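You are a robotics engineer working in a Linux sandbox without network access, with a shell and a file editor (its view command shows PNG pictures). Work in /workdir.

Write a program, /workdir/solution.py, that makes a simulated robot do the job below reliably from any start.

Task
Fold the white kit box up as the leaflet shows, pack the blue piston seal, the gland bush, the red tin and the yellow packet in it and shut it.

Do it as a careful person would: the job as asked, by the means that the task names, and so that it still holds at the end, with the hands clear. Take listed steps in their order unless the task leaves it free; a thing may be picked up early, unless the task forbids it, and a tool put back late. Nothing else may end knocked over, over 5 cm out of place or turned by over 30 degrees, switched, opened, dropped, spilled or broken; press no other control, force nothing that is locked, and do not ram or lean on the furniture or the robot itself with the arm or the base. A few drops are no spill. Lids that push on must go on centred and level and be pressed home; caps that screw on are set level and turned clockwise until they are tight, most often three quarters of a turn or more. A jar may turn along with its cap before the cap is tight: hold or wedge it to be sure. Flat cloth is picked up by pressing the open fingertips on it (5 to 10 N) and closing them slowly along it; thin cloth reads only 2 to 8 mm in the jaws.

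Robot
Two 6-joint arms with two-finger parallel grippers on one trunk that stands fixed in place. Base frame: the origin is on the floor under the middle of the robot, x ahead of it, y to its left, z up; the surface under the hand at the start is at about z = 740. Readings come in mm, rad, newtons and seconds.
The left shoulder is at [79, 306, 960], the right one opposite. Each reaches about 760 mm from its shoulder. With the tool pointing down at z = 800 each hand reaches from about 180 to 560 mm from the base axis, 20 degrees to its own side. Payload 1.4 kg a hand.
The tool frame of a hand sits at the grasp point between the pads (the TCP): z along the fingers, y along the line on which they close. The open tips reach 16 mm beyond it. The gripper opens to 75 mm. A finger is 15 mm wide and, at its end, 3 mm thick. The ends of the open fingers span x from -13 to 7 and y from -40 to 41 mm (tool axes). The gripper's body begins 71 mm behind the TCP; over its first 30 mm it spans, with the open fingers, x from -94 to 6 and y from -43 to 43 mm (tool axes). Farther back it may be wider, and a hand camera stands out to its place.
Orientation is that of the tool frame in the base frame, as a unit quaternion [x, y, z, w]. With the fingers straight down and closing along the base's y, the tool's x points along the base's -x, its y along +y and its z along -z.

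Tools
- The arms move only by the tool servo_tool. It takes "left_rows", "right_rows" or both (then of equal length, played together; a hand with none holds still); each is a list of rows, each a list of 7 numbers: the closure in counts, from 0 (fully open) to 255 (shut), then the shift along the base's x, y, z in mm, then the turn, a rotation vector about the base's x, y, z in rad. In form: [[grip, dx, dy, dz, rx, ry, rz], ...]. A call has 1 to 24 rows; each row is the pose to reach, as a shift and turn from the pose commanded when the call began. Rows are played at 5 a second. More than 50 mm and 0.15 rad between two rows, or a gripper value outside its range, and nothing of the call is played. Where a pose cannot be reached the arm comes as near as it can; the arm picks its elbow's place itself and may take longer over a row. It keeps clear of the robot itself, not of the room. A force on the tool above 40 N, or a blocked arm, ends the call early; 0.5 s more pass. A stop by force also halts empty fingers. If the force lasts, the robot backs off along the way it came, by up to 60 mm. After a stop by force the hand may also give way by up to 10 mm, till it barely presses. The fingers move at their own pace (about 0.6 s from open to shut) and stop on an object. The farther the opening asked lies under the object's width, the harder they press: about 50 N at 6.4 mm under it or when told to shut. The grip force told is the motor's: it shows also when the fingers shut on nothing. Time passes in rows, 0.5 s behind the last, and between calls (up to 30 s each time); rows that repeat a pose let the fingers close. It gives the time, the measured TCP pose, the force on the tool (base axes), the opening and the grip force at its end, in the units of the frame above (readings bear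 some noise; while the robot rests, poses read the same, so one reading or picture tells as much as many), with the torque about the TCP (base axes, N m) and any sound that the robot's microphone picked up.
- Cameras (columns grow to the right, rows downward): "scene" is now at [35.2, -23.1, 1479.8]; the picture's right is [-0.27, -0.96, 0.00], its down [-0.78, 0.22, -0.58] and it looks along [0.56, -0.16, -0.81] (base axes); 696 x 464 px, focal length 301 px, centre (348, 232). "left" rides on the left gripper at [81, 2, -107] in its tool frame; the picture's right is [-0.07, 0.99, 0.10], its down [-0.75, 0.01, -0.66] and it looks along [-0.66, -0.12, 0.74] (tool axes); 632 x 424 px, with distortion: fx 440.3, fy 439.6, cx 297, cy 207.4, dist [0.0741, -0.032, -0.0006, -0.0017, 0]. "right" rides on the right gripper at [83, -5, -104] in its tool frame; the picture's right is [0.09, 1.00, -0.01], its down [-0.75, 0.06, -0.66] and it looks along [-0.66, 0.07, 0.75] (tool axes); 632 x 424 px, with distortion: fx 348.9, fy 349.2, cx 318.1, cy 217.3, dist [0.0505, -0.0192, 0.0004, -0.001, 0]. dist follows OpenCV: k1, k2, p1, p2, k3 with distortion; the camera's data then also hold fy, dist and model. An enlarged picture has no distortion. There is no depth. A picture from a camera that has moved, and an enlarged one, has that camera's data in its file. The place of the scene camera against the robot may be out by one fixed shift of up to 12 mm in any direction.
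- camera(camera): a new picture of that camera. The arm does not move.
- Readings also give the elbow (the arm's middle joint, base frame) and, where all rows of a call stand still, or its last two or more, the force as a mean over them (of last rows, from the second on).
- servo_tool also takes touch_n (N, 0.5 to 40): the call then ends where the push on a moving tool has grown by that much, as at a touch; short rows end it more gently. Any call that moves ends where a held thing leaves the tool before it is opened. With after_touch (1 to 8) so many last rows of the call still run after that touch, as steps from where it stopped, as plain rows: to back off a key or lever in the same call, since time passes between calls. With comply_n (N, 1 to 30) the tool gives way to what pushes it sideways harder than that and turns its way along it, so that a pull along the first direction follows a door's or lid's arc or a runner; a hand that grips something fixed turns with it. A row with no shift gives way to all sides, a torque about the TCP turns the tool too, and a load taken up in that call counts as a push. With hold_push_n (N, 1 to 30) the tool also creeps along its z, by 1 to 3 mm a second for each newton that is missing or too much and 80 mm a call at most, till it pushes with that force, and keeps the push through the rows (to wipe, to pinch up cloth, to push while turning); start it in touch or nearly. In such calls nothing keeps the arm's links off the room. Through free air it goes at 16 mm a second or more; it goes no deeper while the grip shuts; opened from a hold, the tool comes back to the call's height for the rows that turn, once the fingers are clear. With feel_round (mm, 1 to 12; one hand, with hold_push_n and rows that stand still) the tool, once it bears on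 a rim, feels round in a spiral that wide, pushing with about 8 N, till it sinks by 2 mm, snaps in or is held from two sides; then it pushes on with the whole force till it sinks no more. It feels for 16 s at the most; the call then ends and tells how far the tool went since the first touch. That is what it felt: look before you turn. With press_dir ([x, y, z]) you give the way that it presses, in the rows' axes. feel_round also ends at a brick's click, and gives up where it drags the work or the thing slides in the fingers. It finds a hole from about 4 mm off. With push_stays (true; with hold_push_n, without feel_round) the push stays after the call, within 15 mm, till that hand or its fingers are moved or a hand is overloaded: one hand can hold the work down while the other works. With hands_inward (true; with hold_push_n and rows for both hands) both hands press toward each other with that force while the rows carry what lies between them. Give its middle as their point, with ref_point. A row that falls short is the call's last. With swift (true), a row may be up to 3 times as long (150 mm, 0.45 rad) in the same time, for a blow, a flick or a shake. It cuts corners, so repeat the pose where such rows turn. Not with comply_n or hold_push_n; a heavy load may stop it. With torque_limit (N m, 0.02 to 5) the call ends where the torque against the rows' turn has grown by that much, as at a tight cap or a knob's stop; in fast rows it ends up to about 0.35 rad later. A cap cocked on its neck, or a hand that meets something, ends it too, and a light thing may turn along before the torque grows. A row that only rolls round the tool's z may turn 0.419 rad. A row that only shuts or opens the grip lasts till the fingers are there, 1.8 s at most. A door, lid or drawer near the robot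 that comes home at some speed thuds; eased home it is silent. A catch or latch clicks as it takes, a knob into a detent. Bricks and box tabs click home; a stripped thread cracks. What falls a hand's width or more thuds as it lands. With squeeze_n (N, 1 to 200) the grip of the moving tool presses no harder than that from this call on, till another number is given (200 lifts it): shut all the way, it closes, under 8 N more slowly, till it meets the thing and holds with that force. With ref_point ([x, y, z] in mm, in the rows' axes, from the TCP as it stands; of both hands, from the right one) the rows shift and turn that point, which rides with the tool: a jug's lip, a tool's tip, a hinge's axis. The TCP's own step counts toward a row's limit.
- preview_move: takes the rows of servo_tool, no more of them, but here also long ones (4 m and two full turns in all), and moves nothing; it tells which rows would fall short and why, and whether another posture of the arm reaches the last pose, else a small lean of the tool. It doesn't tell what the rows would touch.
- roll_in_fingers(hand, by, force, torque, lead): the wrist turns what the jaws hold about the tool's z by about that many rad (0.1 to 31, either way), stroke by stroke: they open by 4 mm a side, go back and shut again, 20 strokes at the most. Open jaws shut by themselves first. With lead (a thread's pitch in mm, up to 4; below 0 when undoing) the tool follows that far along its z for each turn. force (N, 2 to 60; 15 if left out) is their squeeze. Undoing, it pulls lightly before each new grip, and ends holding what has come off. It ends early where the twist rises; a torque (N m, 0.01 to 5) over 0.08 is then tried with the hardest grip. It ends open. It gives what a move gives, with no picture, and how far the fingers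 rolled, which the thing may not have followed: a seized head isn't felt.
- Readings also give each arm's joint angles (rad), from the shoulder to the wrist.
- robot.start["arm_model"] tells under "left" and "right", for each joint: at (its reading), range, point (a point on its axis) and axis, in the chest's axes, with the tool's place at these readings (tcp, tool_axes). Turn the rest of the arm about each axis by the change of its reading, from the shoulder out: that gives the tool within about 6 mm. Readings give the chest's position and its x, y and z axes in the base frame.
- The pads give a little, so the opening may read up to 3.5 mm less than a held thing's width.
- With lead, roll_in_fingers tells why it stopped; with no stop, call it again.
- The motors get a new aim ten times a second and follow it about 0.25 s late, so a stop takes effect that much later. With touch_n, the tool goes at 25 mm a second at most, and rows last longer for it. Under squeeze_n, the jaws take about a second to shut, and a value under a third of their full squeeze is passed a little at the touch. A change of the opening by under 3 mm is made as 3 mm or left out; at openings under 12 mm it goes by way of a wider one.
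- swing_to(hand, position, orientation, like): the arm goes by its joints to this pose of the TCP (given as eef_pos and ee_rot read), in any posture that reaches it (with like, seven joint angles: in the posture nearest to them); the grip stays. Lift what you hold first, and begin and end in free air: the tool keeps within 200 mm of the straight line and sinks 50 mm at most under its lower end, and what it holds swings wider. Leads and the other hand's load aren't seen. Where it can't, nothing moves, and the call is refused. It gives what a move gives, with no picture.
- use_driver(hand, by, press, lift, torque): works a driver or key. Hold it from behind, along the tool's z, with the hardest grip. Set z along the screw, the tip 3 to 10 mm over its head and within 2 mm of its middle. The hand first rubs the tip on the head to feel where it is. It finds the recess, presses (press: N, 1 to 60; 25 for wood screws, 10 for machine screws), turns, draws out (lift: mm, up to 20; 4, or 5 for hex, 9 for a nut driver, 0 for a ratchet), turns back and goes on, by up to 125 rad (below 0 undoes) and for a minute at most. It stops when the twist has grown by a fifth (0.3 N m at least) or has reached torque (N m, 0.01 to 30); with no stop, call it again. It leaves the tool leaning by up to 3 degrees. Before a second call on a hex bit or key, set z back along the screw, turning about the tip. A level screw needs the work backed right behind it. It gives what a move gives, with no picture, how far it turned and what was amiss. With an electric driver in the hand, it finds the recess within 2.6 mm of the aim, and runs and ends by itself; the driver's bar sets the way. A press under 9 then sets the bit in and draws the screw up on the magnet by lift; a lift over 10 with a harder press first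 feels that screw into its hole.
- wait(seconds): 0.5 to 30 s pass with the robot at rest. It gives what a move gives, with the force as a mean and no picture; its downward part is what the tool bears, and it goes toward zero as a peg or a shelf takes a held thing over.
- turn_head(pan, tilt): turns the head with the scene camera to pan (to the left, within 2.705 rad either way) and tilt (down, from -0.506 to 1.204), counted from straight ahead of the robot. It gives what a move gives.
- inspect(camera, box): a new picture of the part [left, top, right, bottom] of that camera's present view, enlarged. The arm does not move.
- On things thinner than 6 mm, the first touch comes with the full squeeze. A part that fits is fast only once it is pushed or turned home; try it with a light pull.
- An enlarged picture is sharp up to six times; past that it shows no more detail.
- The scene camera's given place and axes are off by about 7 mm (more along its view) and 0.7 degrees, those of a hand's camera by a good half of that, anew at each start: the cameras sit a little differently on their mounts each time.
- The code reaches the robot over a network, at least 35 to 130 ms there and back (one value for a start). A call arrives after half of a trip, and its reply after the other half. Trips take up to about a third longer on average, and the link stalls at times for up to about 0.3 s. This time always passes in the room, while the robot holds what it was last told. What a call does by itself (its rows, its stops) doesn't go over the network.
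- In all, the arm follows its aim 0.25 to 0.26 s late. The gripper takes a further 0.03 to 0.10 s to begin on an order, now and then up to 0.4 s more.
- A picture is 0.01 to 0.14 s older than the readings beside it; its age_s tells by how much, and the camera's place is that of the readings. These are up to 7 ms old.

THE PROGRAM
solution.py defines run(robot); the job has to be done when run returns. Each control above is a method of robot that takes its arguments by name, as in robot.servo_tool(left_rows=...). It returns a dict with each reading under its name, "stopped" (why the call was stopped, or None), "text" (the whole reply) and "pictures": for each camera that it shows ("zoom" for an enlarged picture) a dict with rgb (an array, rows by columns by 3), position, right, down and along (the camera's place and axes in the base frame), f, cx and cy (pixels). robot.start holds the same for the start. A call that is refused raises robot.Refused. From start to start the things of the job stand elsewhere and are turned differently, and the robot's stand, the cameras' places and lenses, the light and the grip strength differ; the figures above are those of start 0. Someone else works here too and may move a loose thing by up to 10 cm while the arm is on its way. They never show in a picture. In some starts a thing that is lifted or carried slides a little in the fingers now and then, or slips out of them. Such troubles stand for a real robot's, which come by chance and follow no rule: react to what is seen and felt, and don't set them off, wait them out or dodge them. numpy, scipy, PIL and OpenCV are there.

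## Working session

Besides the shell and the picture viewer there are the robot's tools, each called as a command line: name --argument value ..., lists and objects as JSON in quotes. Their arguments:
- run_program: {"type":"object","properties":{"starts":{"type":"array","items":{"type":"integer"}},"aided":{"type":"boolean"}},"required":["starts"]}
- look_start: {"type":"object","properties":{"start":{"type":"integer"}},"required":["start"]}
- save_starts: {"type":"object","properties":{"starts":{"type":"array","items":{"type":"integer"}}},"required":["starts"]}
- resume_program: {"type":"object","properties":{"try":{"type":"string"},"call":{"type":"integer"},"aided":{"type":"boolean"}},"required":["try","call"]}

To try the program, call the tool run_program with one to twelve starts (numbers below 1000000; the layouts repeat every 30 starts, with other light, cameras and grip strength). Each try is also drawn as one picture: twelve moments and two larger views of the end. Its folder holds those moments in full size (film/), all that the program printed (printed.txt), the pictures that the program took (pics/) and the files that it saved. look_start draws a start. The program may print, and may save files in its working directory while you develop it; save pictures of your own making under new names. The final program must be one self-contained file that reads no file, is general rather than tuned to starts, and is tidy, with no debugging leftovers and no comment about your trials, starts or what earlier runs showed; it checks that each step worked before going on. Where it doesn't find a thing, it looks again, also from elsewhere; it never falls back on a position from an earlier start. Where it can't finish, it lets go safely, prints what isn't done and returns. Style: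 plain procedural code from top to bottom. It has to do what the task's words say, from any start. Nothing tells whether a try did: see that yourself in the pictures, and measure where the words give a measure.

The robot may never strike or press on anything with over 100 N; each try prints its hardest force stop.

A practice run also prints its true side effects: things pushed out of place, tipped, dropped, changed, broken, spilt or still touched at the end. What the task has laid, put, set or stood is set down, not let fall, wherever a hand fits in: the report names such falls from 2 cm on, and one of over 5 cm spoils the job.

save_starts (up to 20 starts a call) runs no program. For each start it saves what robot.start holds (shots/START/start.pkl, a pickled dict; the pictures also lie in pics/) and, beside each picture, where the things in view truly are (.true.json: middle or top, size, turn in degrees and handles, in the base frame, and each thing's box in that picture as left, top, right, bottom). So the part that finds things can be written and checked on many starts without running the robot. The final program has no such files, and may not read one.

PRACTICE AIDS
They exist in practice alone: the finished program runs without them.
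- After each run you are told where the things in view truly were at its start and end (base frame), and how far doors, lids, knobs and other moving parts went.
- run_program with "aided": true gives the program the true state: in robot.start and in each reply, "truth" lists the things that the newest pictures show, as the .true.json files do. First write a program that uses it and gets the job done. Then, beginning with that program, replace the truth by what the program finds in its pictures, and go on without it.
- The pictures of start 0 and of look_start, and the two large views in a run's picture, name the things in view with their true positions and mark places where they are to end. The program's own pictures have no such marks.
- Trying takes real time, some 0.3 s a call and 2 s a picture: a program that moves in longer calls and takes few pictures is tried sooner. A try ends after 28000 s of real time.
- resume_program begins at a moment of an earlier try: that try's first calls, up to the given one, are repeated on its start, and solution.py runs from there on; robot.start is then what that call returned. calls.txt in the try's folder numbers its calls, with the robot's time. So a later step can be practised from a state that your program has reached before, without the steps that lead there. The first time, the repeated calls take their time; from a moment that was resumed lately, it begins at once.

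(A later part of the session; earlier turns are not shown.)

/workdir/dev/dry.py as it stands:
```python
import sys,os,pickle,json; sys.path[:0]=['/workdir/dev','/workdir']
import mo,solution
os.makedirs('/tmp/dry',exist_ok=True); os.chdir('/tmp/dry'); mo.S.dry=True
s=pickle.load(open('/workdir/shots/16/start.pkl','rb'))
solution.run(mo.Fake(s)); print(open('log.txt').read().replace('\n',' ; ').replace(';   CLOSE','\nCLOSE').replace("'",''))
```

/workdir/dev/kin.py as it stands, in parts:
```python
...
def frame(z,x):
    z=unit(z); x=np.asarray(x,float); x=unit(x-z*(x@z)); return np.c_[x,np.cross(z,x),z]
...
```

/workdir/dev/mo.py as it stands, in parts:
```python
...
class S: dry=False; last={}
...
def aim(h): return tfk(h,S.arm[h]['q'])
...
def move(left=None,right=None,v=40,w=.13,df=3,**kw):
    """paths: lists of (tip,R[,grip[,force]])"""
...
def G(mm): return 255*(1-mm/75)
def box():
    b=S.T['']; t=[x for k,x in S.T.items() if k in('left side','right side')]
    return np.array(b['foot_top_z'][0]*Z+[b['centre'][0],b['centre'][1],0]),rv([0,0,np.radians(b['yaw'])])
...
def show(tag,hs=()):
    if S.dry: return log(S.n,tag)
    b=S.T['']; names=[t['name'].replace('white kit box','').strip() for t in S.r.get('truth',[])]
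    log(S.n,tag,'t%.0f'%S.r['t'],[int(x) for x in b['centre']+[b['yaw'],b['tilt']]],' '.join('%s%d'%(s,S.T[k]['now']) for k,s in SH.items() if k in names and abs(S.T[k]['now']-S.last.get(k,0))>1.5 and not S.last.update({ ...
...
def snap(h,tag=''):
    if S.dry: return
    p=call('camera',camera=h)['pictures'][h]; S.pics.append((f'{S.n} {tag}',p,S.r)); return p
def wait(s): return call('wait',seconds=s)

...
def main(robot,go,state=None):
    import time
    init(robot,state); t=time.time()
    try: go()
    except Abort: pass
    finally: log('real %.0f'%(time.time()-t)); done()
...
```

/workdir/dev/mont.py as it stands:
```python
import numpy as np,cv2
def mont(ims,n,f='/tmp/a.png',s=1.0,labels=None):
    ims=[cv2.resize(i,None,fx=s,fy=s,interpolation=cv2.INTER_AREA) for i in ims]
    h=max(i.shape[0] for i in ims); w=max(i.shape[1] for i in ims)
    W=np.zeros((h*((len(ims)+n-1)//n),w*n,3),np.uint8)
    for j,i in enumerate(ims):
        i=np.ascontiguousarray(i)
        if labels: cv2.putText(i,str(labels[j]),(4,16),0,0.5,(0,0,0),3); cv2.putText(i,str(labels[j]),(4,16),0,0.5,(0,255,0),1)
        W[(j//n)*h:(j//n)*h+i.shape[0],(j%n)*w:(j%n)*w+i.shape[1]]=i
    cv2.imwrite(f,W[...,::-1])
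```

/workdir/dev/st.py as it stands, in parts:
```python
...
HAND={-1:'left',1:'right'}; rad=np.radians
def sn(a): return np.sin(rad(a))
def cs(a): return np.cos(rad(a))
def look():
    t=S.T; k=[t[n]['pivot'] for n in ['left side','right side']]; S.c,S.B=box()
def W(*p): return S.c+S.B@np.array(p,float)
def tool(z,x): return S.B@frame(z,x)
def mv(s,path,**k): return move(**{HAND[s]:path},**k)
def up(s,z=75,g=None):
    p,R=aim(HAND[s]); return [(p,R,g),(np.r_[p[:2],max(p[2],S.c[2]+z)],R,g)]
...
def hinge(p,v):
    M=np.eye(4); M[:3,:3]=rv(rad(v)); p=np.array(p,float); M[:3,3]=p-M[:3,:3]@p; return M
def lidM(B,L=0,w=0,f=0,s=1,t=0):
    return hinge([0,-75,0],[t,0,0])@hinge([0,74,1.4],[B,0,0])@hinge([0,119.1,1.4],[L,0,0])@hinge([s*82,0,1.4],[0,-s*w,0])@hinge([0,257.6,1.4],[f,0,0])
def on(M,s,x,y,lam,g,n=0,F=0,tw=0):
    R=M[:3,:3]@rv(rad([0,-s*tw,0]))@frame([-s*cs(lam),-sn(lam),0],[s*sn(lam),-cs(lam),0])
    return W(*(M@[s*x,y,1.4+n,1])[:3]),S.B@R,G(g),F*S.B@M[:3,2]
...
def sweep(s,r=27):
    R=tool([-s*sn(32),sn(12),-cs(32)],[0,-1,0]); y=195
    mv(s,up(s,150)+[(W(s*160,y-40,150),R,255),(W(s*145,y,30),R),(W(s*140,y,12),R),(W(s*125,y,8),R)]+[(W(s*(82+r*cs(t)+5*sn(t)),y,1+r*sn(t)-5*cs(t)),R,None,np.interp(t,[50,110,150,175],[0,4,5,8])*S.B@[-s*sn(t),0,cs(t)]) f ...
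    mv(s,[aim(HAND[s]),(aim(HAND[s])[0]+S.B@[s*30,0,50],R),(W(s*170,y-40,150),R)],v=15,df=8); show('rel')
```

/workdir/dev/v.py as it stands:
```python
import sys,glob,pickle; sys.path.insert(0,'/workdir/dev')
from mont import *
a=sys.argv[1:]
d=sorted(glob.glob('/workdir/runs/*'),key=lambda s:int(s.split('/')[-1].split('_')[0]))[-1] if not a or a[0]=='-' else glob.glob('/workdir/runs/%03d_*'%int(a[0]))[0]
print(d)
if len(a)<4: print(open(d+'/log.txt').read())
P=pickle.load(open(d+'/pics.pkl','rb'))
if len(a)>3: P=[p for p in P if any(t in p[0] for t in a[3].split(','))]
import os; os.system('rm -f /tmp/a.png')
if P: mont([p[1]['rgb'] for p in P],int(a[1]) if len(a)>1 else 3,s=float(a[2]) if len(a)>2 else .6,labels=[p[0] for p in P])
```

View /tmp/a.png

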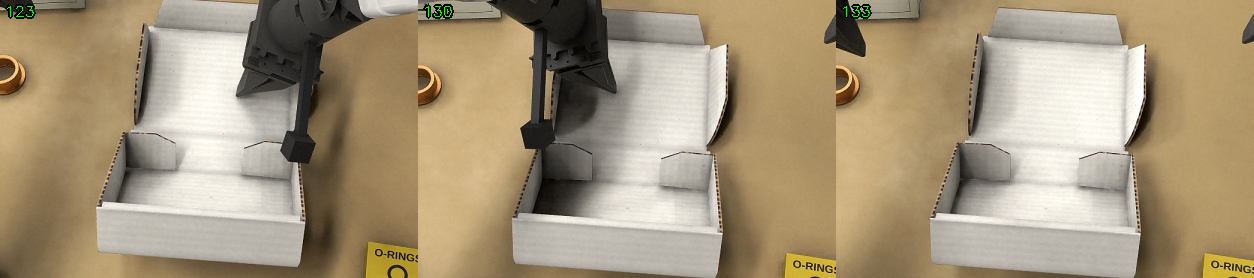

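```bash
cd /workdir && python3 - <<'E'
s=open('dev/st.py').read()
s=s.replace("np.interp(t,[50,110,150,175],[0,4,5,8])*S.B@[-s*sn(t),0,cs(t)]","np.interp(t,[50,85,150,175],[0,5.5,6,8])*S.B@[-s*sn(t-15),0,cs(t-15)]")
s=s.replace("    t=S.T; k=[t[n]['pivot'] for n in ['left side','right side']]; S.c,S.B=box()","""    S.c,S.B=box()
    if S.T['']['tilt']>20: S.c[:2]=np.array(S.T['back wall']['pivot'][:2])-74*S.B[:2,1]""")
s+='''def right(s,B):
    R=frame([-s*.35,0,-1],[s,0,0])
    def g(t,z=28): M=hinge([0,74,0],[-t,0,0]); return W(*(M@[s*45,-70.5,z,1])[:3]),S.B@M[:3,:3]@R
    mv(s,up(s,170)+[g(B,110)+(G(45),),g(B)],v=25); mv(s,[g(B)+(255,)]*6,squeeze_n=15); show('grip',[HAND[s]])
    mv(s,[g(t) for t in np.linspace(B,0,5)]+[g(0)]*2,v=12); show('down',[HAND[s]])
    mv(s,[g(0)+(G(40),)]*3+[g(0,110)],squeeze_n=200); show('rel'); look()
def close(s,B,f0=63):
    g=lambda b,l,f,gap=0,y=277,F=(0,0):on(lidM(b,l,f=f),s,38,y,48,gap)[:3]+(S.B@[0,*F],)
    mv(s,up(s,200)+[g(B,0,f0,45,335),g(B,0,f0,45)]+[g(B,0,f0)]*4,v=25); show('grip',[HAND[s]])
    for a,F in [((65,0,55),(-.7,-1.5)),((90,0,50),(-1.2,-3)),((92,15,45),(-2.5,-7)),((92,30,42),(-1.5,-3)),((91,48,36),(-1,-2))]:
        mv(s,g(*a,F=F),v=12); show('carry %s'%(a,),[HAND[s]])
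    snap(HAND[s]); look(); Rb=tool([s*sn(30),-.1,-cs(30)],[-s,0,0])
    mv(-s,up(-s,150)+[(W(-s*60,110,150),Rb,255),(W(-s*25,100,70),Rb),(W(-s*25,95,25),Rb),(W(-s*25,81,25),Rb)],v=25); show('stop',[HAND[-s]])
    def at(l,f,pit,gap,F,o=1.4):
        R=tool([-s*.6,sn(pit),-cs(pit)],[s,0,0]); c=R[:,1]*np.sign(R[:,1]@S.B@[0,1,1])
        return W(*(lidM(90,l,f=f)@[s*38,277,-o,1])[:3])-c*gap/2,R,G(gap),S.B@[0,*F]
    mv(s,[at(48,40,75,10,(0,-1.5)),at(50,55,60,40,(0,-1.5)),at(58,62,30,40,(0,-1.5))],v=10); show('pin',[HAND[s]]); snap(HAND[s])
    p=aim(HAND[-s])[0]
    for l,f,F in [(63,80,(3.5,-2.5)),(66,105,(7.5,-3.5)),(73,105,(7.5,-2.5)),(81,103,(7.5,-2))]:
        move(**{HAND[s]:at(l,f,22,20,F),HAND[-s]:(p,Rb,255,S.B@[0,-F[0],0])},v=6); show('tuck %d'%l,list(S.arm))
    snap(HAND[s])
    move(**{HAND[s]:[at(81,90,22,20,(0,-1)),at(72,70,22,20,(0,0),10)],HAND[-s]:(p,Rb,255)},v=6); show('let go'); snap(HAND[s])
    R=aim(HAND[s])[1]; mv(s,[(W(s*20,-70,100),R,255),(W(s*20,-40,90),R),(W(s*20,-42,62),R),(W(s*20,-42,48),R,255,-6*Z),(W(s*20,-42,48),R,255,-18*Z)]+[(W(s*20,-42,48),R,255,-18*Z)],v=15); show('press',[HAND[s]])
    move(left=up(-1,130),right=up(1,130)); show('up'); wait(10); show('later'); snap(HAND[s])
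'''
open('dev/st.py','w').write(s)
E
cat > solution.py <<'E'
import sys; sys.path.insert(0,'/workdir/dev')
from st import *
def run(robot): main(robot,go,('051_start16',127))
def Bk(): return 34 if S.dry else S.T['back wall']['now']
def go():
    look(); sweep(1); mv(-1,up(-1,170)); right(-1,Bk()); close(-1,Bk())
E
python3 dev/dry.py | grep -o 'CLOSE[^;]*; [^;]*\|IK[^;]*' | awk 'NR<20' | cut -c1-120
```

```text
IK left [388.5  38.6 905.5] 16.1 [0.48, 0.98, 0.72, 1.55, 0.96, -0.76] 
IK left [374.   41.7 905.7] 33.6 [0.5, 0.99, 0.69, 1.55, 0.97, -0.89] 
IK left [359.5  44.8 905.8] 50.6 [0.53, 1.0, 0.66, 1.55, 0.99, -1.01] 
IK left [345.  48. 906.] 65.6 [0.56, 1.0, 0.64, 1.55, 1.02, -1.13] 
IK left [333.6  48.8 889. ] 23.9 [0.57, 0.9, 0.94, 1.55, 1.01, -1.11] 
IK left [322.1  49.6 872. ] 1.1 [0.58, 0.85, 1.11, 1.55, 1.01, -1.1] 
CLOSE 131 (joint, (-1, left, 3, 10)) ; 133 grip 
CLOSE 140 (body, (2, w1, 3)) (joint, (2, left, 2, 3)) ; 140 carry (92, 30, 42) 
IK left [301.5  44.  895.7] 43.7 [1.06, 0.45, 3.04, -1.52, 1.82, -1.4] 
IK left [293.8  44.5 888.2] 82.9 [1.11, 0.63, 3.04, -1.52, 1.87, -1.44] 
IK left [286.   45.1 880.6] 120.6 [1.15, 0.83, 3.04, -1.52, 1.92, -1.47] 
IK left [278.3  45.6 873. ] 172.3 [1.2, 1.05, 3.04, -1.52, 1.97, -1.52] 
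CLOSE 141 (body, (-44, w6, 3)) (joint, (0, left, 2, 0)) ; 141 carry (91, 48, 36) 
CLOSE 142 (body, (-44, w6, 0)) (joint, (1, left, 2, 0)) ; 143 stop 
IK left [237.1 149.2 718.5] 2.0 [1.2, 1.02, 3.04, -1.52, 1.98, -1.5] 
IK left [239.4 143.8 726.6] 3.4 [1.21, 0.99, 3.04, -1.52, 1.99, -1.48] 
IK left [241.6 138.3 734.6] 4.5 [1.21, 0.96, 3.04, -1.52, 2.0, -1.47] 
IK left [243.8 132.9 742.7] 5.2 [1.22, 0.92, 3.04, -1.52, 2.01, -1.45] 
IK left [246.  127.4 750.8] 5.9 [1.23, 0.89, 3.04, -1.52, 2.02, -1.44] 
```

```bash
cd /workdir && python3 - <<'E'
s=open('dev/st.py').read()
s=s[:s.index('def right(')]
s+='''def right(s,B):
    R=tool([-s*sn(20),0,-cs(20)],[s*sn(30),-cs(30),0]); g=lambda t,z=4:(W(*(hinge([0,74,0],[-t,0,0])@[s*20,15,z,1])[:3]),R,255)
    mv(s,up(s,150)+[(g(B)[0]+110*Z,R,255),g(B,20)],v=25); mv(s,[g(t) for t in np.linspace(B,0,5)]+[g(0)+(-8*Z,)],v=6); show('down',[HAND[s]])
    if S.dry: S.T['']['tilt']=0; S.T['']['centre'][0]-=13
    look()
def close(s,B,f0=63):
    def at(b,l,f,pit,F,o=4,y=277):
        return W(*(lidM(b,l,f=f)@[s*15,y,-o,1])[:3]),tool([-s*.7,sn(pit),-cs(pit)],[s,0,0]),255,S.B@[0,*F]
    mv(s,up(s,190)+[at(B,0,f0,20,(0,0),25,330),at(B,0,f0,14,(0,0),20),at(B,0,f0,10,(0,0),8)],v=25); show('behind',[HAND[s]]); snap(HAND[s])
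    for a in [(55,0,f0,5,(-.5,-.3)),(75,0,f0,0,(-.8,-.8)),(90,3,f0+3,0,(-1,-2)),(92,16,f0+10,0,(-2,-4)),(92,32,f0+5,5,(-1,-2.5)),(91,48,f0+3,10,(0,-2))]:
        mv(s,at(*a),v=12); show('carry %s'%(a[:3],),[HAND[s]])
    snap(HAND[s]); look(); Rb=tool([s*sn(30),-.1,-cs(30)],[-s,0,0])
    mv(-s,up(-s,150)+[(W(-s*160,115,150),Rb,255),(W(-s*60,115,90),Rb,255),(W(-s*15,100,60),Rb),(W(-s*15,95,25),Rb),(W(-s*15,81,25),Rb)],v=25); show('stop',[HAND[-s]])
    p=aim(HAND[-s])[0]
    for l,f,F in [(60,80,(3.5,-3)),(66,105,(7.5,-3.5)),(73,105,(7.5,-2.5)),(80,103,(7.5,-2))]:
        move(**{HAND[s]:at(90,l,f,16,F),HAND[-s]:(p,Rb,255,S.B@[0,-F[0],0])},v=6); show('tuck %d'%l,list(S.arm))
    snap(HAND[s])
    move(**{HAND[s]:[at(80,80,90,16,(0,-1))[:0]+at(90,80,90,16,(0,-1)),at(90,72,70,16,(0,0),12)],HAND[-s]:(p,Rb,255)},v=6); show('let go'); snap(HAND[s])
    R=aim(HAND[s])[1]; mv(-s,[(W(-s*25,100,40),Rb),(W(-s*160,115,150),Rb)])
    mv(s,[(W(s*20,-70,100),R,255),(W(s*10,-40,90),R),(W(0,-42,62),R),(W(0,-42,48),R,255,-6*Z),(W(0,-42,48),R,255,-18*Z)]+[(W(0,-42,48),R,255,-18*Z)],v=15); show('press',[HAND[s]])
    mv(s,up(s,130)); show('up'); wait(10); show('later'); snap(HAND[s])
'''
open('dev/st.py','w').write(s)
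E
sed -i 's/right(-1,Bk()); close/right(-1,Bk()); drag(-1,np.array([25.,0,0])); close/' solution.py
python3 dev/dry.py | grep -o 'CLOSE[^;]*; [^;]*\|IK[^;]*' | awk 'NR<20' | cut -c1-120
```

```text
IK left [583.7   1.7 858.5] 3.3 [0.44, 1.23, 0.38, 1.14, 1.08, -1.19] 
```

```bash
cd /workdir && sed -i 's/tool(\[-s\*.7,sn(pit)/tool([-s*.8,sn(pit)/; s/at(B,0,f0,14,(0,0),20)/at(B,0,f0,17,(0,0),18)/' dev/st.py; python3 dev/dry.py | grep -o 'CLOSE[^;]*; [^;]*\|IK[^;]*' | awk 'NR<20' | cut -c1-120
```

```text
(no output)
```

resume_program --try "051_start16" --call 127 --aided true

```text
start 16: the program ran to its end; ended at 349 s after 11 calls; force stops 2, the hardest at 48 N; side effects: sk box is still touched; sk box front is still touched; sk box flap is still touched; picture: runs/052_start16/film.png
truly, at the start (base frame, mm): white kit box middle [361.0, 7.0, 735.0], turned -92.0 degrees; blue piston seal middle [283.0, 229.0, 742.0], turned 62.0 degrees; white kit box inside top [363.0, 7.0, 737.0], turned -92.0 degrees; gland bush middle [517.0, 226.0, 742.0], turned -103.0 degrees; red tin middle [344.0, -291.0, 743.0], turned -123.0 degrees; yellow packet middle [295.0, -184.0, 743.0], turned -99.0 degrees; white kit box left front ear middle [266.0, 120.0, 735.0], turned to -0.0 degrees (shut 90.0, open 0.0); white kit box right side middle [357.0, -102.0, 735.0], turned to 0.0 degrees (shut 90.0, open 0.0); white kit box left side middle [365.0, 116.0, 735.0], turned to 0.0 degrees (shut 90.0, open 0.0); white kit box right front ear middle [257.0, -98.0, 735.0], turned to -0.0 degrees (shut 90.0, open 0.0); white kit box front wall middle [264.0, 11.0, 735.0], turned to -0.0 degrees (shut 90.0, open 0.0); white kit box wall top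 middle [238.0, 12.0, 735.0], turned to -0.0 degrees (shut 90.0, open 0.0); white kit box right back ear middle [453.0, -106.0, 735.0], turned to 0.0 degrees (shut 90.0, open 0.0); white kit box inner wall middle [213.0, 13.0, 735.0], turned to 0.0 degrees (shut 90.0, open 0.0); white kit box left back ear middle [461.0, 112.0, 735.0], turned to 0.0 degrees (shut 90.0, open 0.0); white kit box back wall middle [458.0, 3.0, 735.0], turned to -0.0 degrees (shut 90.0, open 0.0)
truly, at the end (base frame, mm): white kit box middle [244.0, -50.0, 777.0], turned -74.0 degrees; blue piston seal middle [283.0, 229.0, 742.0], turned 62.0 degrees; white kit box inside top [246.0, -49.0, 777.0], turned -74.0 degrees; gland bush middle [517.0, 226.0, 742.0], turned -103.0 degrees; red tin middle [344.0, -291.0, 743.0], turned -123.0 degrees; yellow packet middle [295.0, -184.0, 743.0], turned -99.0 degrees; white kit box lid flap middle [483.0, 21.0, 755.0], turned to 72.0 degrees (shut 90.0, open 0.0); white kit box lid middle [412.0, 0.0, 737.0], turned to 0.1 degrees (shut 90.0, open 0.0); white kit box left lid wing middle [391.0, 79.0, 754.0], turned to 89.0 degrees (shut 90.0, open 0.0); white kit box right lid wing middle [440.0, -86.0, 752.0], turned to 63.0 degrees (shut 90.0, open 0.0); white kit box back wall middle [324.0, -26.0, 735.0], turned to 34.9 degrees (shut 90.0, open 0.0); white kit box left back ear middle [295.0, 29.0, 756.0], turned to 88.7 degrees (shut 90.0, open 0.0); white kit box right back ear middle [330.0, -89.0, 756.0], turned to 88.6 degrees (shut 90.0, open 0.0); white kit box right side middle [281.0, -130.0, 796.0], turned to 88.7 degrees (shut 90.0, open 0.0); white kit box left side middle [231.0, 37.0, 796.0], turned to 88.7 degrees (shut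 90.0, open 0.0); white kit box wall top middle [212.0, -59.0, 854.0], turned to 79.7 degrees (shut 90.0, open 0.0)
truly, parts that move: white kit box left front ear turns from 90 (shut) to 0 (open) degrees: -0 at the start, -0 to -0 on the way, -0 at the end; white kit box right side turns from 90 (shut) to 0 (open) degrees: 0 at the start, 0 to 88.7 on the way, 88.7 at the end; white kit box left side turns from 90 (shut) to 0 (open) degrees: 0 at the start, 0 to 88.7 on the way, 88.7 at the end; white kit box right front ear turns from 90 (shut) to 0 (open) degrees: -0 at the start, -0 to 89.6 on the way, 89.6 at the end; white kit box front wall turns from 90 (shut) to 0 (open) degrees: -0 at the start, -0 to 89.4 on the way, 89.4 at the end; white kit box wall top turns from 90 (shut) to 0 (open) degrees: -0 at the start, -0 to 79.8 on the way, 79.7 at the end; white kit box right back ear turns from 90 (shut) to 0 (open) degrees: 0 at the start, 0 to 89.4 on the way, 88.6 at the end; white kit box inner wall turns from 90 (shut) to 0 (open) degrees: 0 at the start, 0 to 99.2 on the way, 99.2 at the end
```

```bash
cd /workdir && python3 dev/v.py - 3 .6
```

```text
/workdir/runs/052_start16
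128 over t323 [338, 3, 776, -94, 33] L88 R88 RF89 LB88 RB88 I99 B33 LW89 RW63 Fl62 | r err [-16.9   0.7  -9.6] F [-5.1 -3.3  8.8] g0.0
129 rel t326 [338, 3, 776, -94, 33] T79
132 down t335 [325, 4, 735, -94, 0] F89 B35 | l err [-2.5  1.8 -1.8] F [ 1.8 -0.3 10. ] g0.0
133 drag t337 [353, 1, 735, -95, 0] 
IK left [585.5  -4.3 859.9] 4.1 [0.42, 1.35, 0.16, 1.24, 1.01, -1.21]
135 behind t344 [352, 1, 735, -94, 0]  | l err [-1.7 -0.5  2.1] F [-2.9  1.   1.4] g0.0
IK left [573.1  -2.2 866.6] 4.1 [0.43, 1.4, 0.02, 1.34, 1.0, -1.2]
IK left [564.2  -1.6 874.4] 38.0 [0.43, 1.44, 0.02, 1.44, 1.0, -1.19]
IK left [555.3  -1.  882.1] 328.2 [0.44, 2.06, 0.02, 1.55, 0.99, -1.2]
IK left [546.4  -0.5 889.9] 335.5 [0.44, 2.06, 0.02, 1.55, 0.99, -1.2]
IK left [537.5   0.1 897.7] 342.9 [0.44, 2.06, 0.02, 1.55, 0.98, -1.2]
IK left [528.6   0.7 905.5] 350.3 [0.45, 2.06, 0.02, 1.55, 0.98, -1.19]
STOP 137 stopped in row 11 (left hand): the force on the tool passed its limit at 47 N (the readings are from after the stop); the commanded pose is now the measured one
137 carry (55, 0, 63) t347 [244, -50, 776, -73, 34] Fl71 | l err [121.4 -53.4 182. ] F [0. 1. 5.] g0.0
IK left [362.9  84.  566.2] 11.0 [0.44, 2.06, 0.02, 1.55, 0.98, -1.2]
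IK left [366.   81.6 577.2] 22.0 [0.44, 2.06, 0.02, 1.55, 0.98, -1.2]
IK left [369.   79.3 588.2] 33.0 [0.44, 2.06, 0.02, 1.55, 0.98, -1.2]
IK left [372.1  76.9 599.2] 44.0 [0.44, 2.06, 0.02, 1.55, 0.98, -1.2]
IK left [375.2  74.5 610.3] 55.0 [0.44, 2.06, 0.02, 1.55, 0.98, -1.2]
IK left [378.3  72.2 621.3] 66.0 [0.45, 2.06, 0.02, 1.55, 0.98, -1.19]
IK left [381.4  69.8 632.3] 77.0 [0.45, 2.06, 0.02, 1.55, 0.98, -1.19]
IK left [384.5  67.5 643.3] 88.0 [0.45, 2.06, 0.02, 1.55, 0.97, -1.19]
IK left [387.5  65.1 654.3] 99.0 [0.45, 2.06, 0.02, 1.55, 0.97, -1.19]
IK left [390.6  62.8 665.3] 109.9 [0.45, 2.06, 0.02, 1.55, 0.97, -1.19]
IK left [393.7  60.4 676.4] 120.9 [0.45, 2.06, 0.02, 1.55, 0.97, -1.19]
IK left [396.8  58.1 687.4] 131.9 [0.45, 2.06, 0.02, 1.55, 0.97, -1.19]
IK left [399.9  55.7 698.4] 142.8 [0.46, 2.06, 0.02, 1.55, 0.97, -1.18]
IK left [402.9  53.4 709.4] 153.8 [0.46, 2.06, 0.02, 1.55, 0.97, -1.18]
IK left [406.   51.  720.4] 164.7 [0.46, 2.06, 0.02, 1.55, 0.97, -1.18]
IK left [409.1  48.7 731.4] 175.7 [0.46, 2.06, 0.02, 1.55, 0.96, -1.18]
IK left [412.2  46.3 742.5] 186.6 [0.46, 2.06, 0.02, 1.55, 0.96, -1.18]
IK left [415.3  43.9 753.5] 197.6 [0.46, 2.06, 0.02, 1.55, 0.96, -1.17]
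IK left [418.4  41.6 764.5] 208.5 [0.46, 2.06, 0.02, 1.55, 0.96, -1.17]
IK left [421.4  39.2 775.5] 219.4 [0.46, 2.06, 0.02, 1.55, 0.96, -1.17]
IK left [424.5  36.9 786.5] 230.4 [0.47, 2.06, 0.02, 1.55, 0.96, -1.17]
IK left [427.6  34.5 797.5] 241.3 [0.47, 2.06, 0.02, 1.55, 0.96, -1.17]
IK left [430.7  32.2 808.6] 252.2 [0.47, 2.06, 0.02, 1.55, 0.96, -1.17]
IK left [433.8  29.8 819.6] 263.1 [0.47, 2.06, 0.02, 1.55, 0.96, -1.16]
IK left [436.9  27.5 830.6] 274.1 [0.47, 2.06, 0.02, 1.55, 0.96, -1.16]
IK left [439.9  25.1 841.6] 285.0 [0.47, 2.06, 0.02, 1.55, 0.96, -1.16]
IK left [443.   22.8 852.6] 295.9 [0.47, 2.06, 0.02, 1.55, 0.96, -1.16]
IK left [446.1  20.4 863.6] 306.8 [0.48, 2.06, 0.02, 1.55, 0.96, -1.16]
IK left [449.2  18.1 874.7] 317.7 [0.48, 2.06, 0.02, 1.55, 0.96, -1.15]
IK left [452.3  15.7 885.7] 328.6 [0.48, 2.06, 0.02, 1.55, 0.96, -1.15]
IK left [455.4  13.4 896.7] 339.5 [0.48, 2.06, 0.02, 1.55, 0.96, -1.15]
IK left [458.4  11.  907.7] 350.4 [0.48, 2.06, 0.02, 1.55, 0.96, -1.15]
IK left [461.5   8.6 918.7] 361.3 [0.48, 2.06, 0.02, 1.55, 0.96, -1.15]
IK left [464.6   6.3 929.7] 372.2 [0.48, 2.06, 0.02, 1.55, 0.96, -1.14]
STOP 138 stopped in row 6 (left hand): the force on the tool passed its limit at 48 N (the readings are from after the stop); the commanded pose is now the measured one
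NOTE 138 left hand out of reach, approached as far as the arm can: row 5 (row 5: the arm can't take that pose from this posture; short by 7.0 mm and 0.017 rad)
real 42
calls 138
```

View /tmp/a.png

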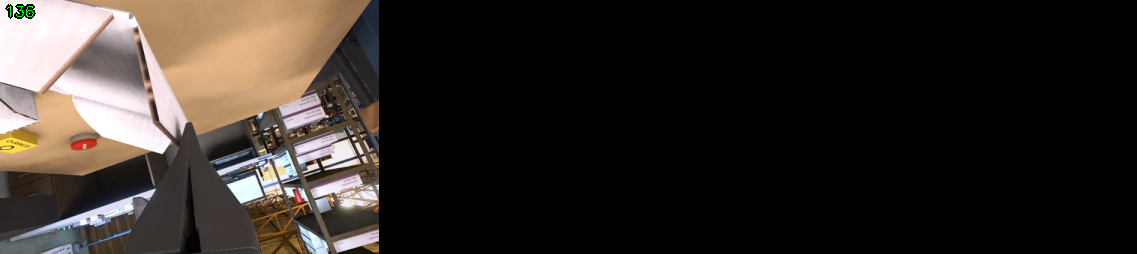

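```bash
cd /workdir; ls; ls dev; ls runs | tail -15
```

```text
dev
pics
runs
shots
solution.py
start0
H.npy
__pycache__
bx.py
col.py
dry.py
hs.py
kin.py
mo.py
mont.py
old_roll.txt
opt.py
shape.py
st.py
v.py
vis0.py
038_start16
039_start16
040_start16
041_start16
042_start16
043_start16
044_start16
045_start16
046_start16
047_start16
048_start16
049_start16
050_start16
051_start16
052_start16
```

```bash
cd /workdir/dev; cat kin.py mo.py
```

```text
import numpy as np
from scipy.spatial.transform import Rotation as Rot
J6=[0,1,3,4,5,6]
def rv(v): return Rot.from_rotvec(v).as_matrix()
def lg(R): return Rot.from_matrix(R).as_rotvec()
def unit(v):
    v=np.asarray(v,float); return v/np.linalg.norm(v)
def rod(a,t):
    K=np.array([[0,-a[2],a[1]],[a[2],0,-a[0]],[-a[1],a[0],0]])
    return np.eye(3)+np.sin(t)*K+(1-np.cos(t))*K@K
def model(start,h):
    m=start['arm_model'][h]; c=np.array([0,0,960.])
    return dict(at=np.array(m['at'])[J6],rng=np.array(m['range'])[J6],pt=np.array(m['point'])[J6]+c,ax=np.array([unit(a) for a in np.array(m['axis'])[J6]]),tcp=np.array(m['tcp'])+c,R=Rot.from_matrix(np.array(m['tool_axes']).T).as_matrix())
def fk(m,q,full=False):
    R=np.eye(3); t=np.zeros(3); P=[];A=[];F=[]
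    for i in range(6):
        P.append(R@m['pt'][i]+t); A.append(R@m['ax'][i])
        Q=rod(m['ax'][i],q[i]-m['at'][i]); t=t+R@(m['pt'][i]-Q@m['pt'][i]); R=R@Q; F.append((R,t))
    p=R@m['tcp']+t; Rt=R@m['R']
    if full: return p,Rt,np.array(P),np.array(A),F
    return p,Rt
def jac(m,q):
    p,R,P,A,_=fk(m,q,True)
    return np.vstack([np.cross(A,p-P).T,A.T]),p,R
def ik(m,p,R,q,n=40):
    q=np.array(q,float); W=np.r_[1,1,1,200,200,200]
    for _ in range(n):
        J,p0,R0=jac(m,q); e=np.r_[p-p0,lg(R@R0.T)]*W
        if np.abs(e).max()<0.02: break
        J=J*W[:,None]; d=np.linalg.solve(J.T@J+25*np.eye(6),J.T@e)
        d*=min(1,0.4/np.abs(d).max()); q=np.clip(q+d,m['rng'][:,0],m['rng'][:,1])
    return q,np.abs(e).max()
def frame(z,x):
    z=unit(z); x=np.asarray(x,float); x=unit(x-z*(x@z)); return np.c_[x,np.cross(z,x),z]
def pose(r,h): return np.array(r[h+'_eef_pos'],float),Rot.from_quat(r[h+'_ee_rot']).as_matrix()
def joints(r,h): return np.array(r[h+'_joint angles'])[J6]
from kin import *
import pickle,re
np.set_printoptions(precision=1,suppress=True,linewidth=200)
LAG=np.array([4,13,11,7,7,8])*1e-3
CAL16={'right':dict(off=np.radians([-0.05,-0.27,1.35,1.21,-0.09,-1.36]),sh=np.array([11.42,1.16,-.74])),'left':dict(off=np.radians([-0.31,-0.23,0.7,-1.09,-0.82,1.77]),sh=np.array([-1.52,1.8,.21]))}
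TIP=np.array([0,0,16.]); DOWN=frame([0,0,-1],[-1,0,0]); Z=np.array([0,0,1.])
class S: dry=False; last={}
class Abort(Exception): pass
def init(robot,state=None):
    S.robot=robot; S.r=robot.start; S.pics=[]; S.f=open('log.txt','w'); S.n=0; S.T={}; S.states={}; S.hist=[]
    if state:
        S.n=state[1]; S.arm,S.T,S.scene=pickle.load(open(f'/workdir/runs/{state[0]}/states.pkl','rb'))[state[1]]
    else:
        S.arm={}; S.scene=S.r['pictures']['scene']
        for h in ['left','right']:
            S.arm[h]=dict(m=model(S.r,h),cmd=pose(S.r,h),q=joints(S.r,h),lag=np.zeros(6),g=0,**CAL16[h])
    truth(S.r)
def truth(r):
    for t in r.get('truth',[]): S.T[t['name'].replace('white kit box','').strip()]=t
def log(*a): print(*a,file=S.f,flush=True)
def call(name,**k):
    S.states[S.n]=pickle.loads(pickle.dumps((S.arm,S.T,{k:v for k,v in S.scene.items() if k!='rgb'})))
    S.n+=1; r=getattr(S.robot,name)(**k); truth(r)
    if 't' in r: S.r=r; S.hist.append((S.n,name,k,{a:b for a,b in r.items() if a!='pictures'}))
    if r['stopped']: log('STOP',S.n,r['stopped'])
    if name not in('camera','inspect'):
      for l in r['text'].split('\n'):
        if l and not l.startswith(('stopped','t:','left_','right_','chest','head','left joints allow','stops so far','right joints allow')): log('NOTE',S.n,l[:200])
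    if 'out of reach' in r['text']: raise Abort
    return r
def done():
    S.states[S.n]=(S.arm,S.T,S.scene)
    pickle.dump(S.states,open('states.pkl','wb')); pickle.dump(S.pics,open('pics.pkl','wb')); pickle.dump(S.hist,open('hist.pkl','wb')); log('calls',S.n)
def tfk(h,q):
    a=S.arm[h]; p,R=fk(a['m'],q+a['off']); return p+a['sh']+R@TIP,R
def tik(h,p,R,q=None):
    a=S.arm[h]; q=a['q'] if q is None else q
    q,e=ik(a['m'],p-R@TIP-a['sh'],R,q+a['off']); return q-a['off'],e
def readq(h): return ik(S.arm[h]['m'],*pose(S.r,h),joints(S.r,h))[0]
def now(h): return tfk(h,readq(h))
def aim(h): return tfk(h,S.arm[h]['q'])
def push(h,q,F):
    m=S.arm[h]['m']; p,R,P,A,_=fk(m,q,True); return np.cross(A,p+R@(TIP+S.arm[h].get('o',0))-P)@F*1e-3/KP
def move(left=None,right=None,v=40,w=.13,df=3,**kw):
    """paths: lists of (tip,R[,grip[,force]])"""
    P={h:([p] if isinstance(p,tuple) else p) for h,p in [('left',left),('right',right)] if p is not None}
    cur={h:aim(h)+(S.arm[h]['g'],S.arm[h].get('F',np.zeros(3))) for h in P}; seq={h:[] for h in P}
    for k in range(max(map(len,P.values()))):
        nx={}
        for h in P:
            t=P[h][min(k,len(P[h])-1)]; nx[h]=(np.array(t[0],float),t[1],t[2] if len(t)>2 and t[2] is not None else cur[h][2],np.array(t[3],float) if len(t)>3 else np.zeros(3))
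        n=max(max(np.linalg.norm(nx[h][0]-cur[h][0])/v,np.linalg.norm(lg(nx[h][1]@cur[h][1].T))/w,np.linalg.norm(nx[h][3]-cur[h][3])/df) for h in P); n=max(1,int(np.ceil(n-1e-3)))
        for h in P:
            d=lg(nx[h][1]@cur[h][1].T); mix=lambda j,i:cur[h][j]+(nx[h][j]-cur[h][j])*i/n
            seq[h]+=[(mix(0,i),rv(d*i/n)@cur[h][1],mix(2,i),mix(3,i)) for i in range(1,n+1)]
        cur=nx
    n=len(seq[list(P)[0]]); plan=[]; A={h:dict(a) for h,a in S.arm.items()}; tr={}
    for i in range(n):
        for h in A:
            a=A[h]=dict(A[h])
            if h in P:
                p,R,a['g'],a['F']=seq[h][i]; q,e=tik(h,p,R,a['q'])
                if e>1: log('IK',h,p,'%.1f'%e,np.round(q,2).tolist())
                a['lag']=np.clip(a['lag']+2*(q-a['q']),-LAG,LAG); a['q']=q
            d=push(h,a['q'],a.get('F',np.zeros(3))); tr.setdefault(h,[]).append((a['q'],a['q']+d,a['g']))
            a['cmd']=fk(a['m'],np.clip(a['q']+a['lag']+d,a['m']['rng'][:,0]+.005,a['m']['rng'][:,1]-.005))
        plan.append(dict(A))
    if S.dry: check(tr)
    i=0; hs=list(P); stops=0
    while i<n:
        rows={h:[] for h in hs}; idx=[]; last={h:S.arm[h]['cmd'] for h in hs}
        for j in range(i,n):
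            d={h:(plan[j][h]['cmd'][0]-last[h][0],lg(plan[j][h]['cmd'][1]@last[h][1].T)) for h in hs}
            m=int(max(max(np.linalg.norm(a)/48,np.linalg.norm(b)/.135) for a,b in d.values()))+1
            if len(idx)+m>24 or (idx and max(np.linalg.norm(r[-1][4:]) for r in rows.values())>1.4): break
            for h in hs:
                c0=S.arm[h]['cmd']
                rows[h]+=[[float(x) for x in [round(plan[j][h]['g']),*(last[h][0]+d[h][0]*k/m-c0[0]),*lg(rv(d[h][1]*k/m)@last[h][1]@c0[1].T)]] for k in range(1,m+1)]; last[h]=plan[j][h]['cmd']
            idx+=[j]*m
        r=call('servo_tool',**{h+'_rows':v for h,v in rows.items()},**kw)
        j=idx[min(len(idx),int(re.search(r'row (\d+)',r['stopped']).group(1)))-1] if r['stopped'] and 'row' in r['stopped'] else idx[-1]
        for h in hs: S.arm[h]=dict(plan[j][h])
        i=j+1
        if r['stopped']:
            for h in S.arm: S.arm[h]['cmd']=pose(r,h)
            stops+=1
            if 'left the tool' not in r['stopped'] or stops>3: break
            hs=list(S.arm); i=j
    return r
def G(mm): return 255*(1-mm/75)
def box():
    b=S.T['']; t=[x for k,x in S.T.items() if k in('left side','right side')]
    return np.array(b['foot_top_z'][0]*Z+[b['centre'][0],b['centre'][1],0]),rv([0,0,np.radians(b['yaw'])])
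SH={'left side':'L','right side':'R','left front ear':'LF','right front ear':'RF','left back ear':'LB','right back ear':'RB','front wall':'F','wall top':'T','inner wall':'I','back wall':'B','lid':'Lid','left lid wing':'LW','right lid wing':'RW','lid flap':'Fl'}
def show(tag,hs=()):
    if S.dry: return log(S.n,tag)
    b=S.T['']; names=[t['name'].replace('white kit box','').strip() for t in S.r.get('truth',[])]
    log(S.n,tag,'t%.0f'%S.r['t'],[int(x) for x in b['centre']+[b['yaw'],b['tilt']]],' '.join('%s%d'%(s,S.T[k]['now']) for k,s in SH.items() if k in names and abs(S.T[k]['now']-S.last.get(k,0))>1.5 and not S.last.update({k:S.T[k]['now']})),*['| %s err %s F %s g%.1f'%(h[0],now(h)[0]-aim(h)[0],np.array(S.r[h+'_wrist_force']),S.r[h+'_finger_gap']) for h in hs])
def head(pan,tilt):
    call('turn_head',pan=pan,tilt=tilt); S.scene=call('camera',camera='scene')['pictures']['scene']
def zoom(P,w,tag=''):
    if S.dry: return
    p=S.scene; d=np.array(P)-p['position']; z=d@p['along']; u,v=p['cx']+p['f']*(d@p['right'])/z,p['cy']+p['f']*(d@p['down'])/z; w=w*p['f']/z
    p=call('inspect',camera='scene',box=[u-w,v-w*2/3,u+w,v+w*2/3])['pictures']['zoom']; S.pics.append((f'{S.n} {tag}',p,S.r)); return p
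def snap(h,tag=''):
    if S.dry: return
    p=call('camera',camera=h)['pictures'][h]; S.pics.append((f'{S.n} {tag}',p,S.r)); return p
def wait(s): return call('wait',seconds=s)

KP=np.array([80,80,80,10,10,10.])
def resync(h):
    a=S.arm[h]; r=wait(1); q=readq(h); J,p,R=jac(a['m'],q)
    a['q']=q-J.T@np.r_[np.array(r[h+'_mean force'])*1e-3,r[h+'_moment']]/KP; a['lag']=np.zeros(6); a['cmd']=fk(a['m'],a['q'])
def hzoom(h,pt,w,tag=''):
    from vis0 import proj,camR
    if 'cam' not in S.arm[h]:
        p=call('camera',camera=h)['pictures'][h]; t,R=pose(S.r,h); S.arm[h]['cam']=({k:v for k,v in p.items() if k!='rgb'},(p['position']-t)@R+{'left':[5.8,5.6,-1.5],'right':[4.5,-.5,-3.5]}[h],R.T@camR(p))
    u,v=proj(*S.arm[h]['cam'],np.array([pt],float))[0]
    p=call('inspect',camera=h,box=[u-w,v-w*2/3,u+w,v+w*2/3])['pictures']['zoom']; S.pics.append((f'{S.n} {tag}',p,S.r)); return p

def check(tr):
    from col import armcloud,adist,sub,body
    n=max(map(len,tr.values())); W=[]
    for h,a in S.arm.items(): tr.setdefault(h,[(a['q'],a['q']+push(h,a['q'],a.get('F',np.zeros(3))),a['g'])]*n)
    for i in sorted(set(range(0,n,2))|{n-1}):
        C=[[armcloud(S.arm[h]['m'],tr[h][i][k],75*(1-tr[h][i][2]/255)) for h in S.arm] for k in (0,1)]; ks=['w1','w5','w6','cam','fore']
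        W.append((adist(*C[0])+(i,),adist(sub(C[1][0],ks),sub(C[1][1],ks))+(i,),min(body(c) for c in C[1])+(i,),min((round(np.degrees(np.minimum(tr[h][i][1]-S.arm[h]['m']['rng'][:,0],S.arm[h]['m']['rng'][:,1]-tr[h][i][1]))[j]),h,j,i) for h in S.arm for j in range(6))))
    out=[(t,min(w[k] for w in W)) for k,(t,lim) in enumerate([('real',22),('cmd',18),('body',24),('joint',4)]) if min(w[k] for w in W)[0]<lim]
    if out: log('  CLOSE',S.n+1,*out)
class Fake:
    def __init__(s,start): s.start=start
    def __getattr__(s,k): return lambda **a:dict(s.start,stopped=None,text='',truth=[])
def main(robot,go,state=None):
    import time
    init(robot,state); t=time.time()
    try: go()
    except Abort: pass
    finally: log('real %.0f'%(time.time()-t)); done()
def anchor(h,k=.8):
    if S.dry: return
    a=S.arm[h]; a['cmd']=fk(a['m'],a['q']+a['lag']+k*(readq(h)-a['q']))
```

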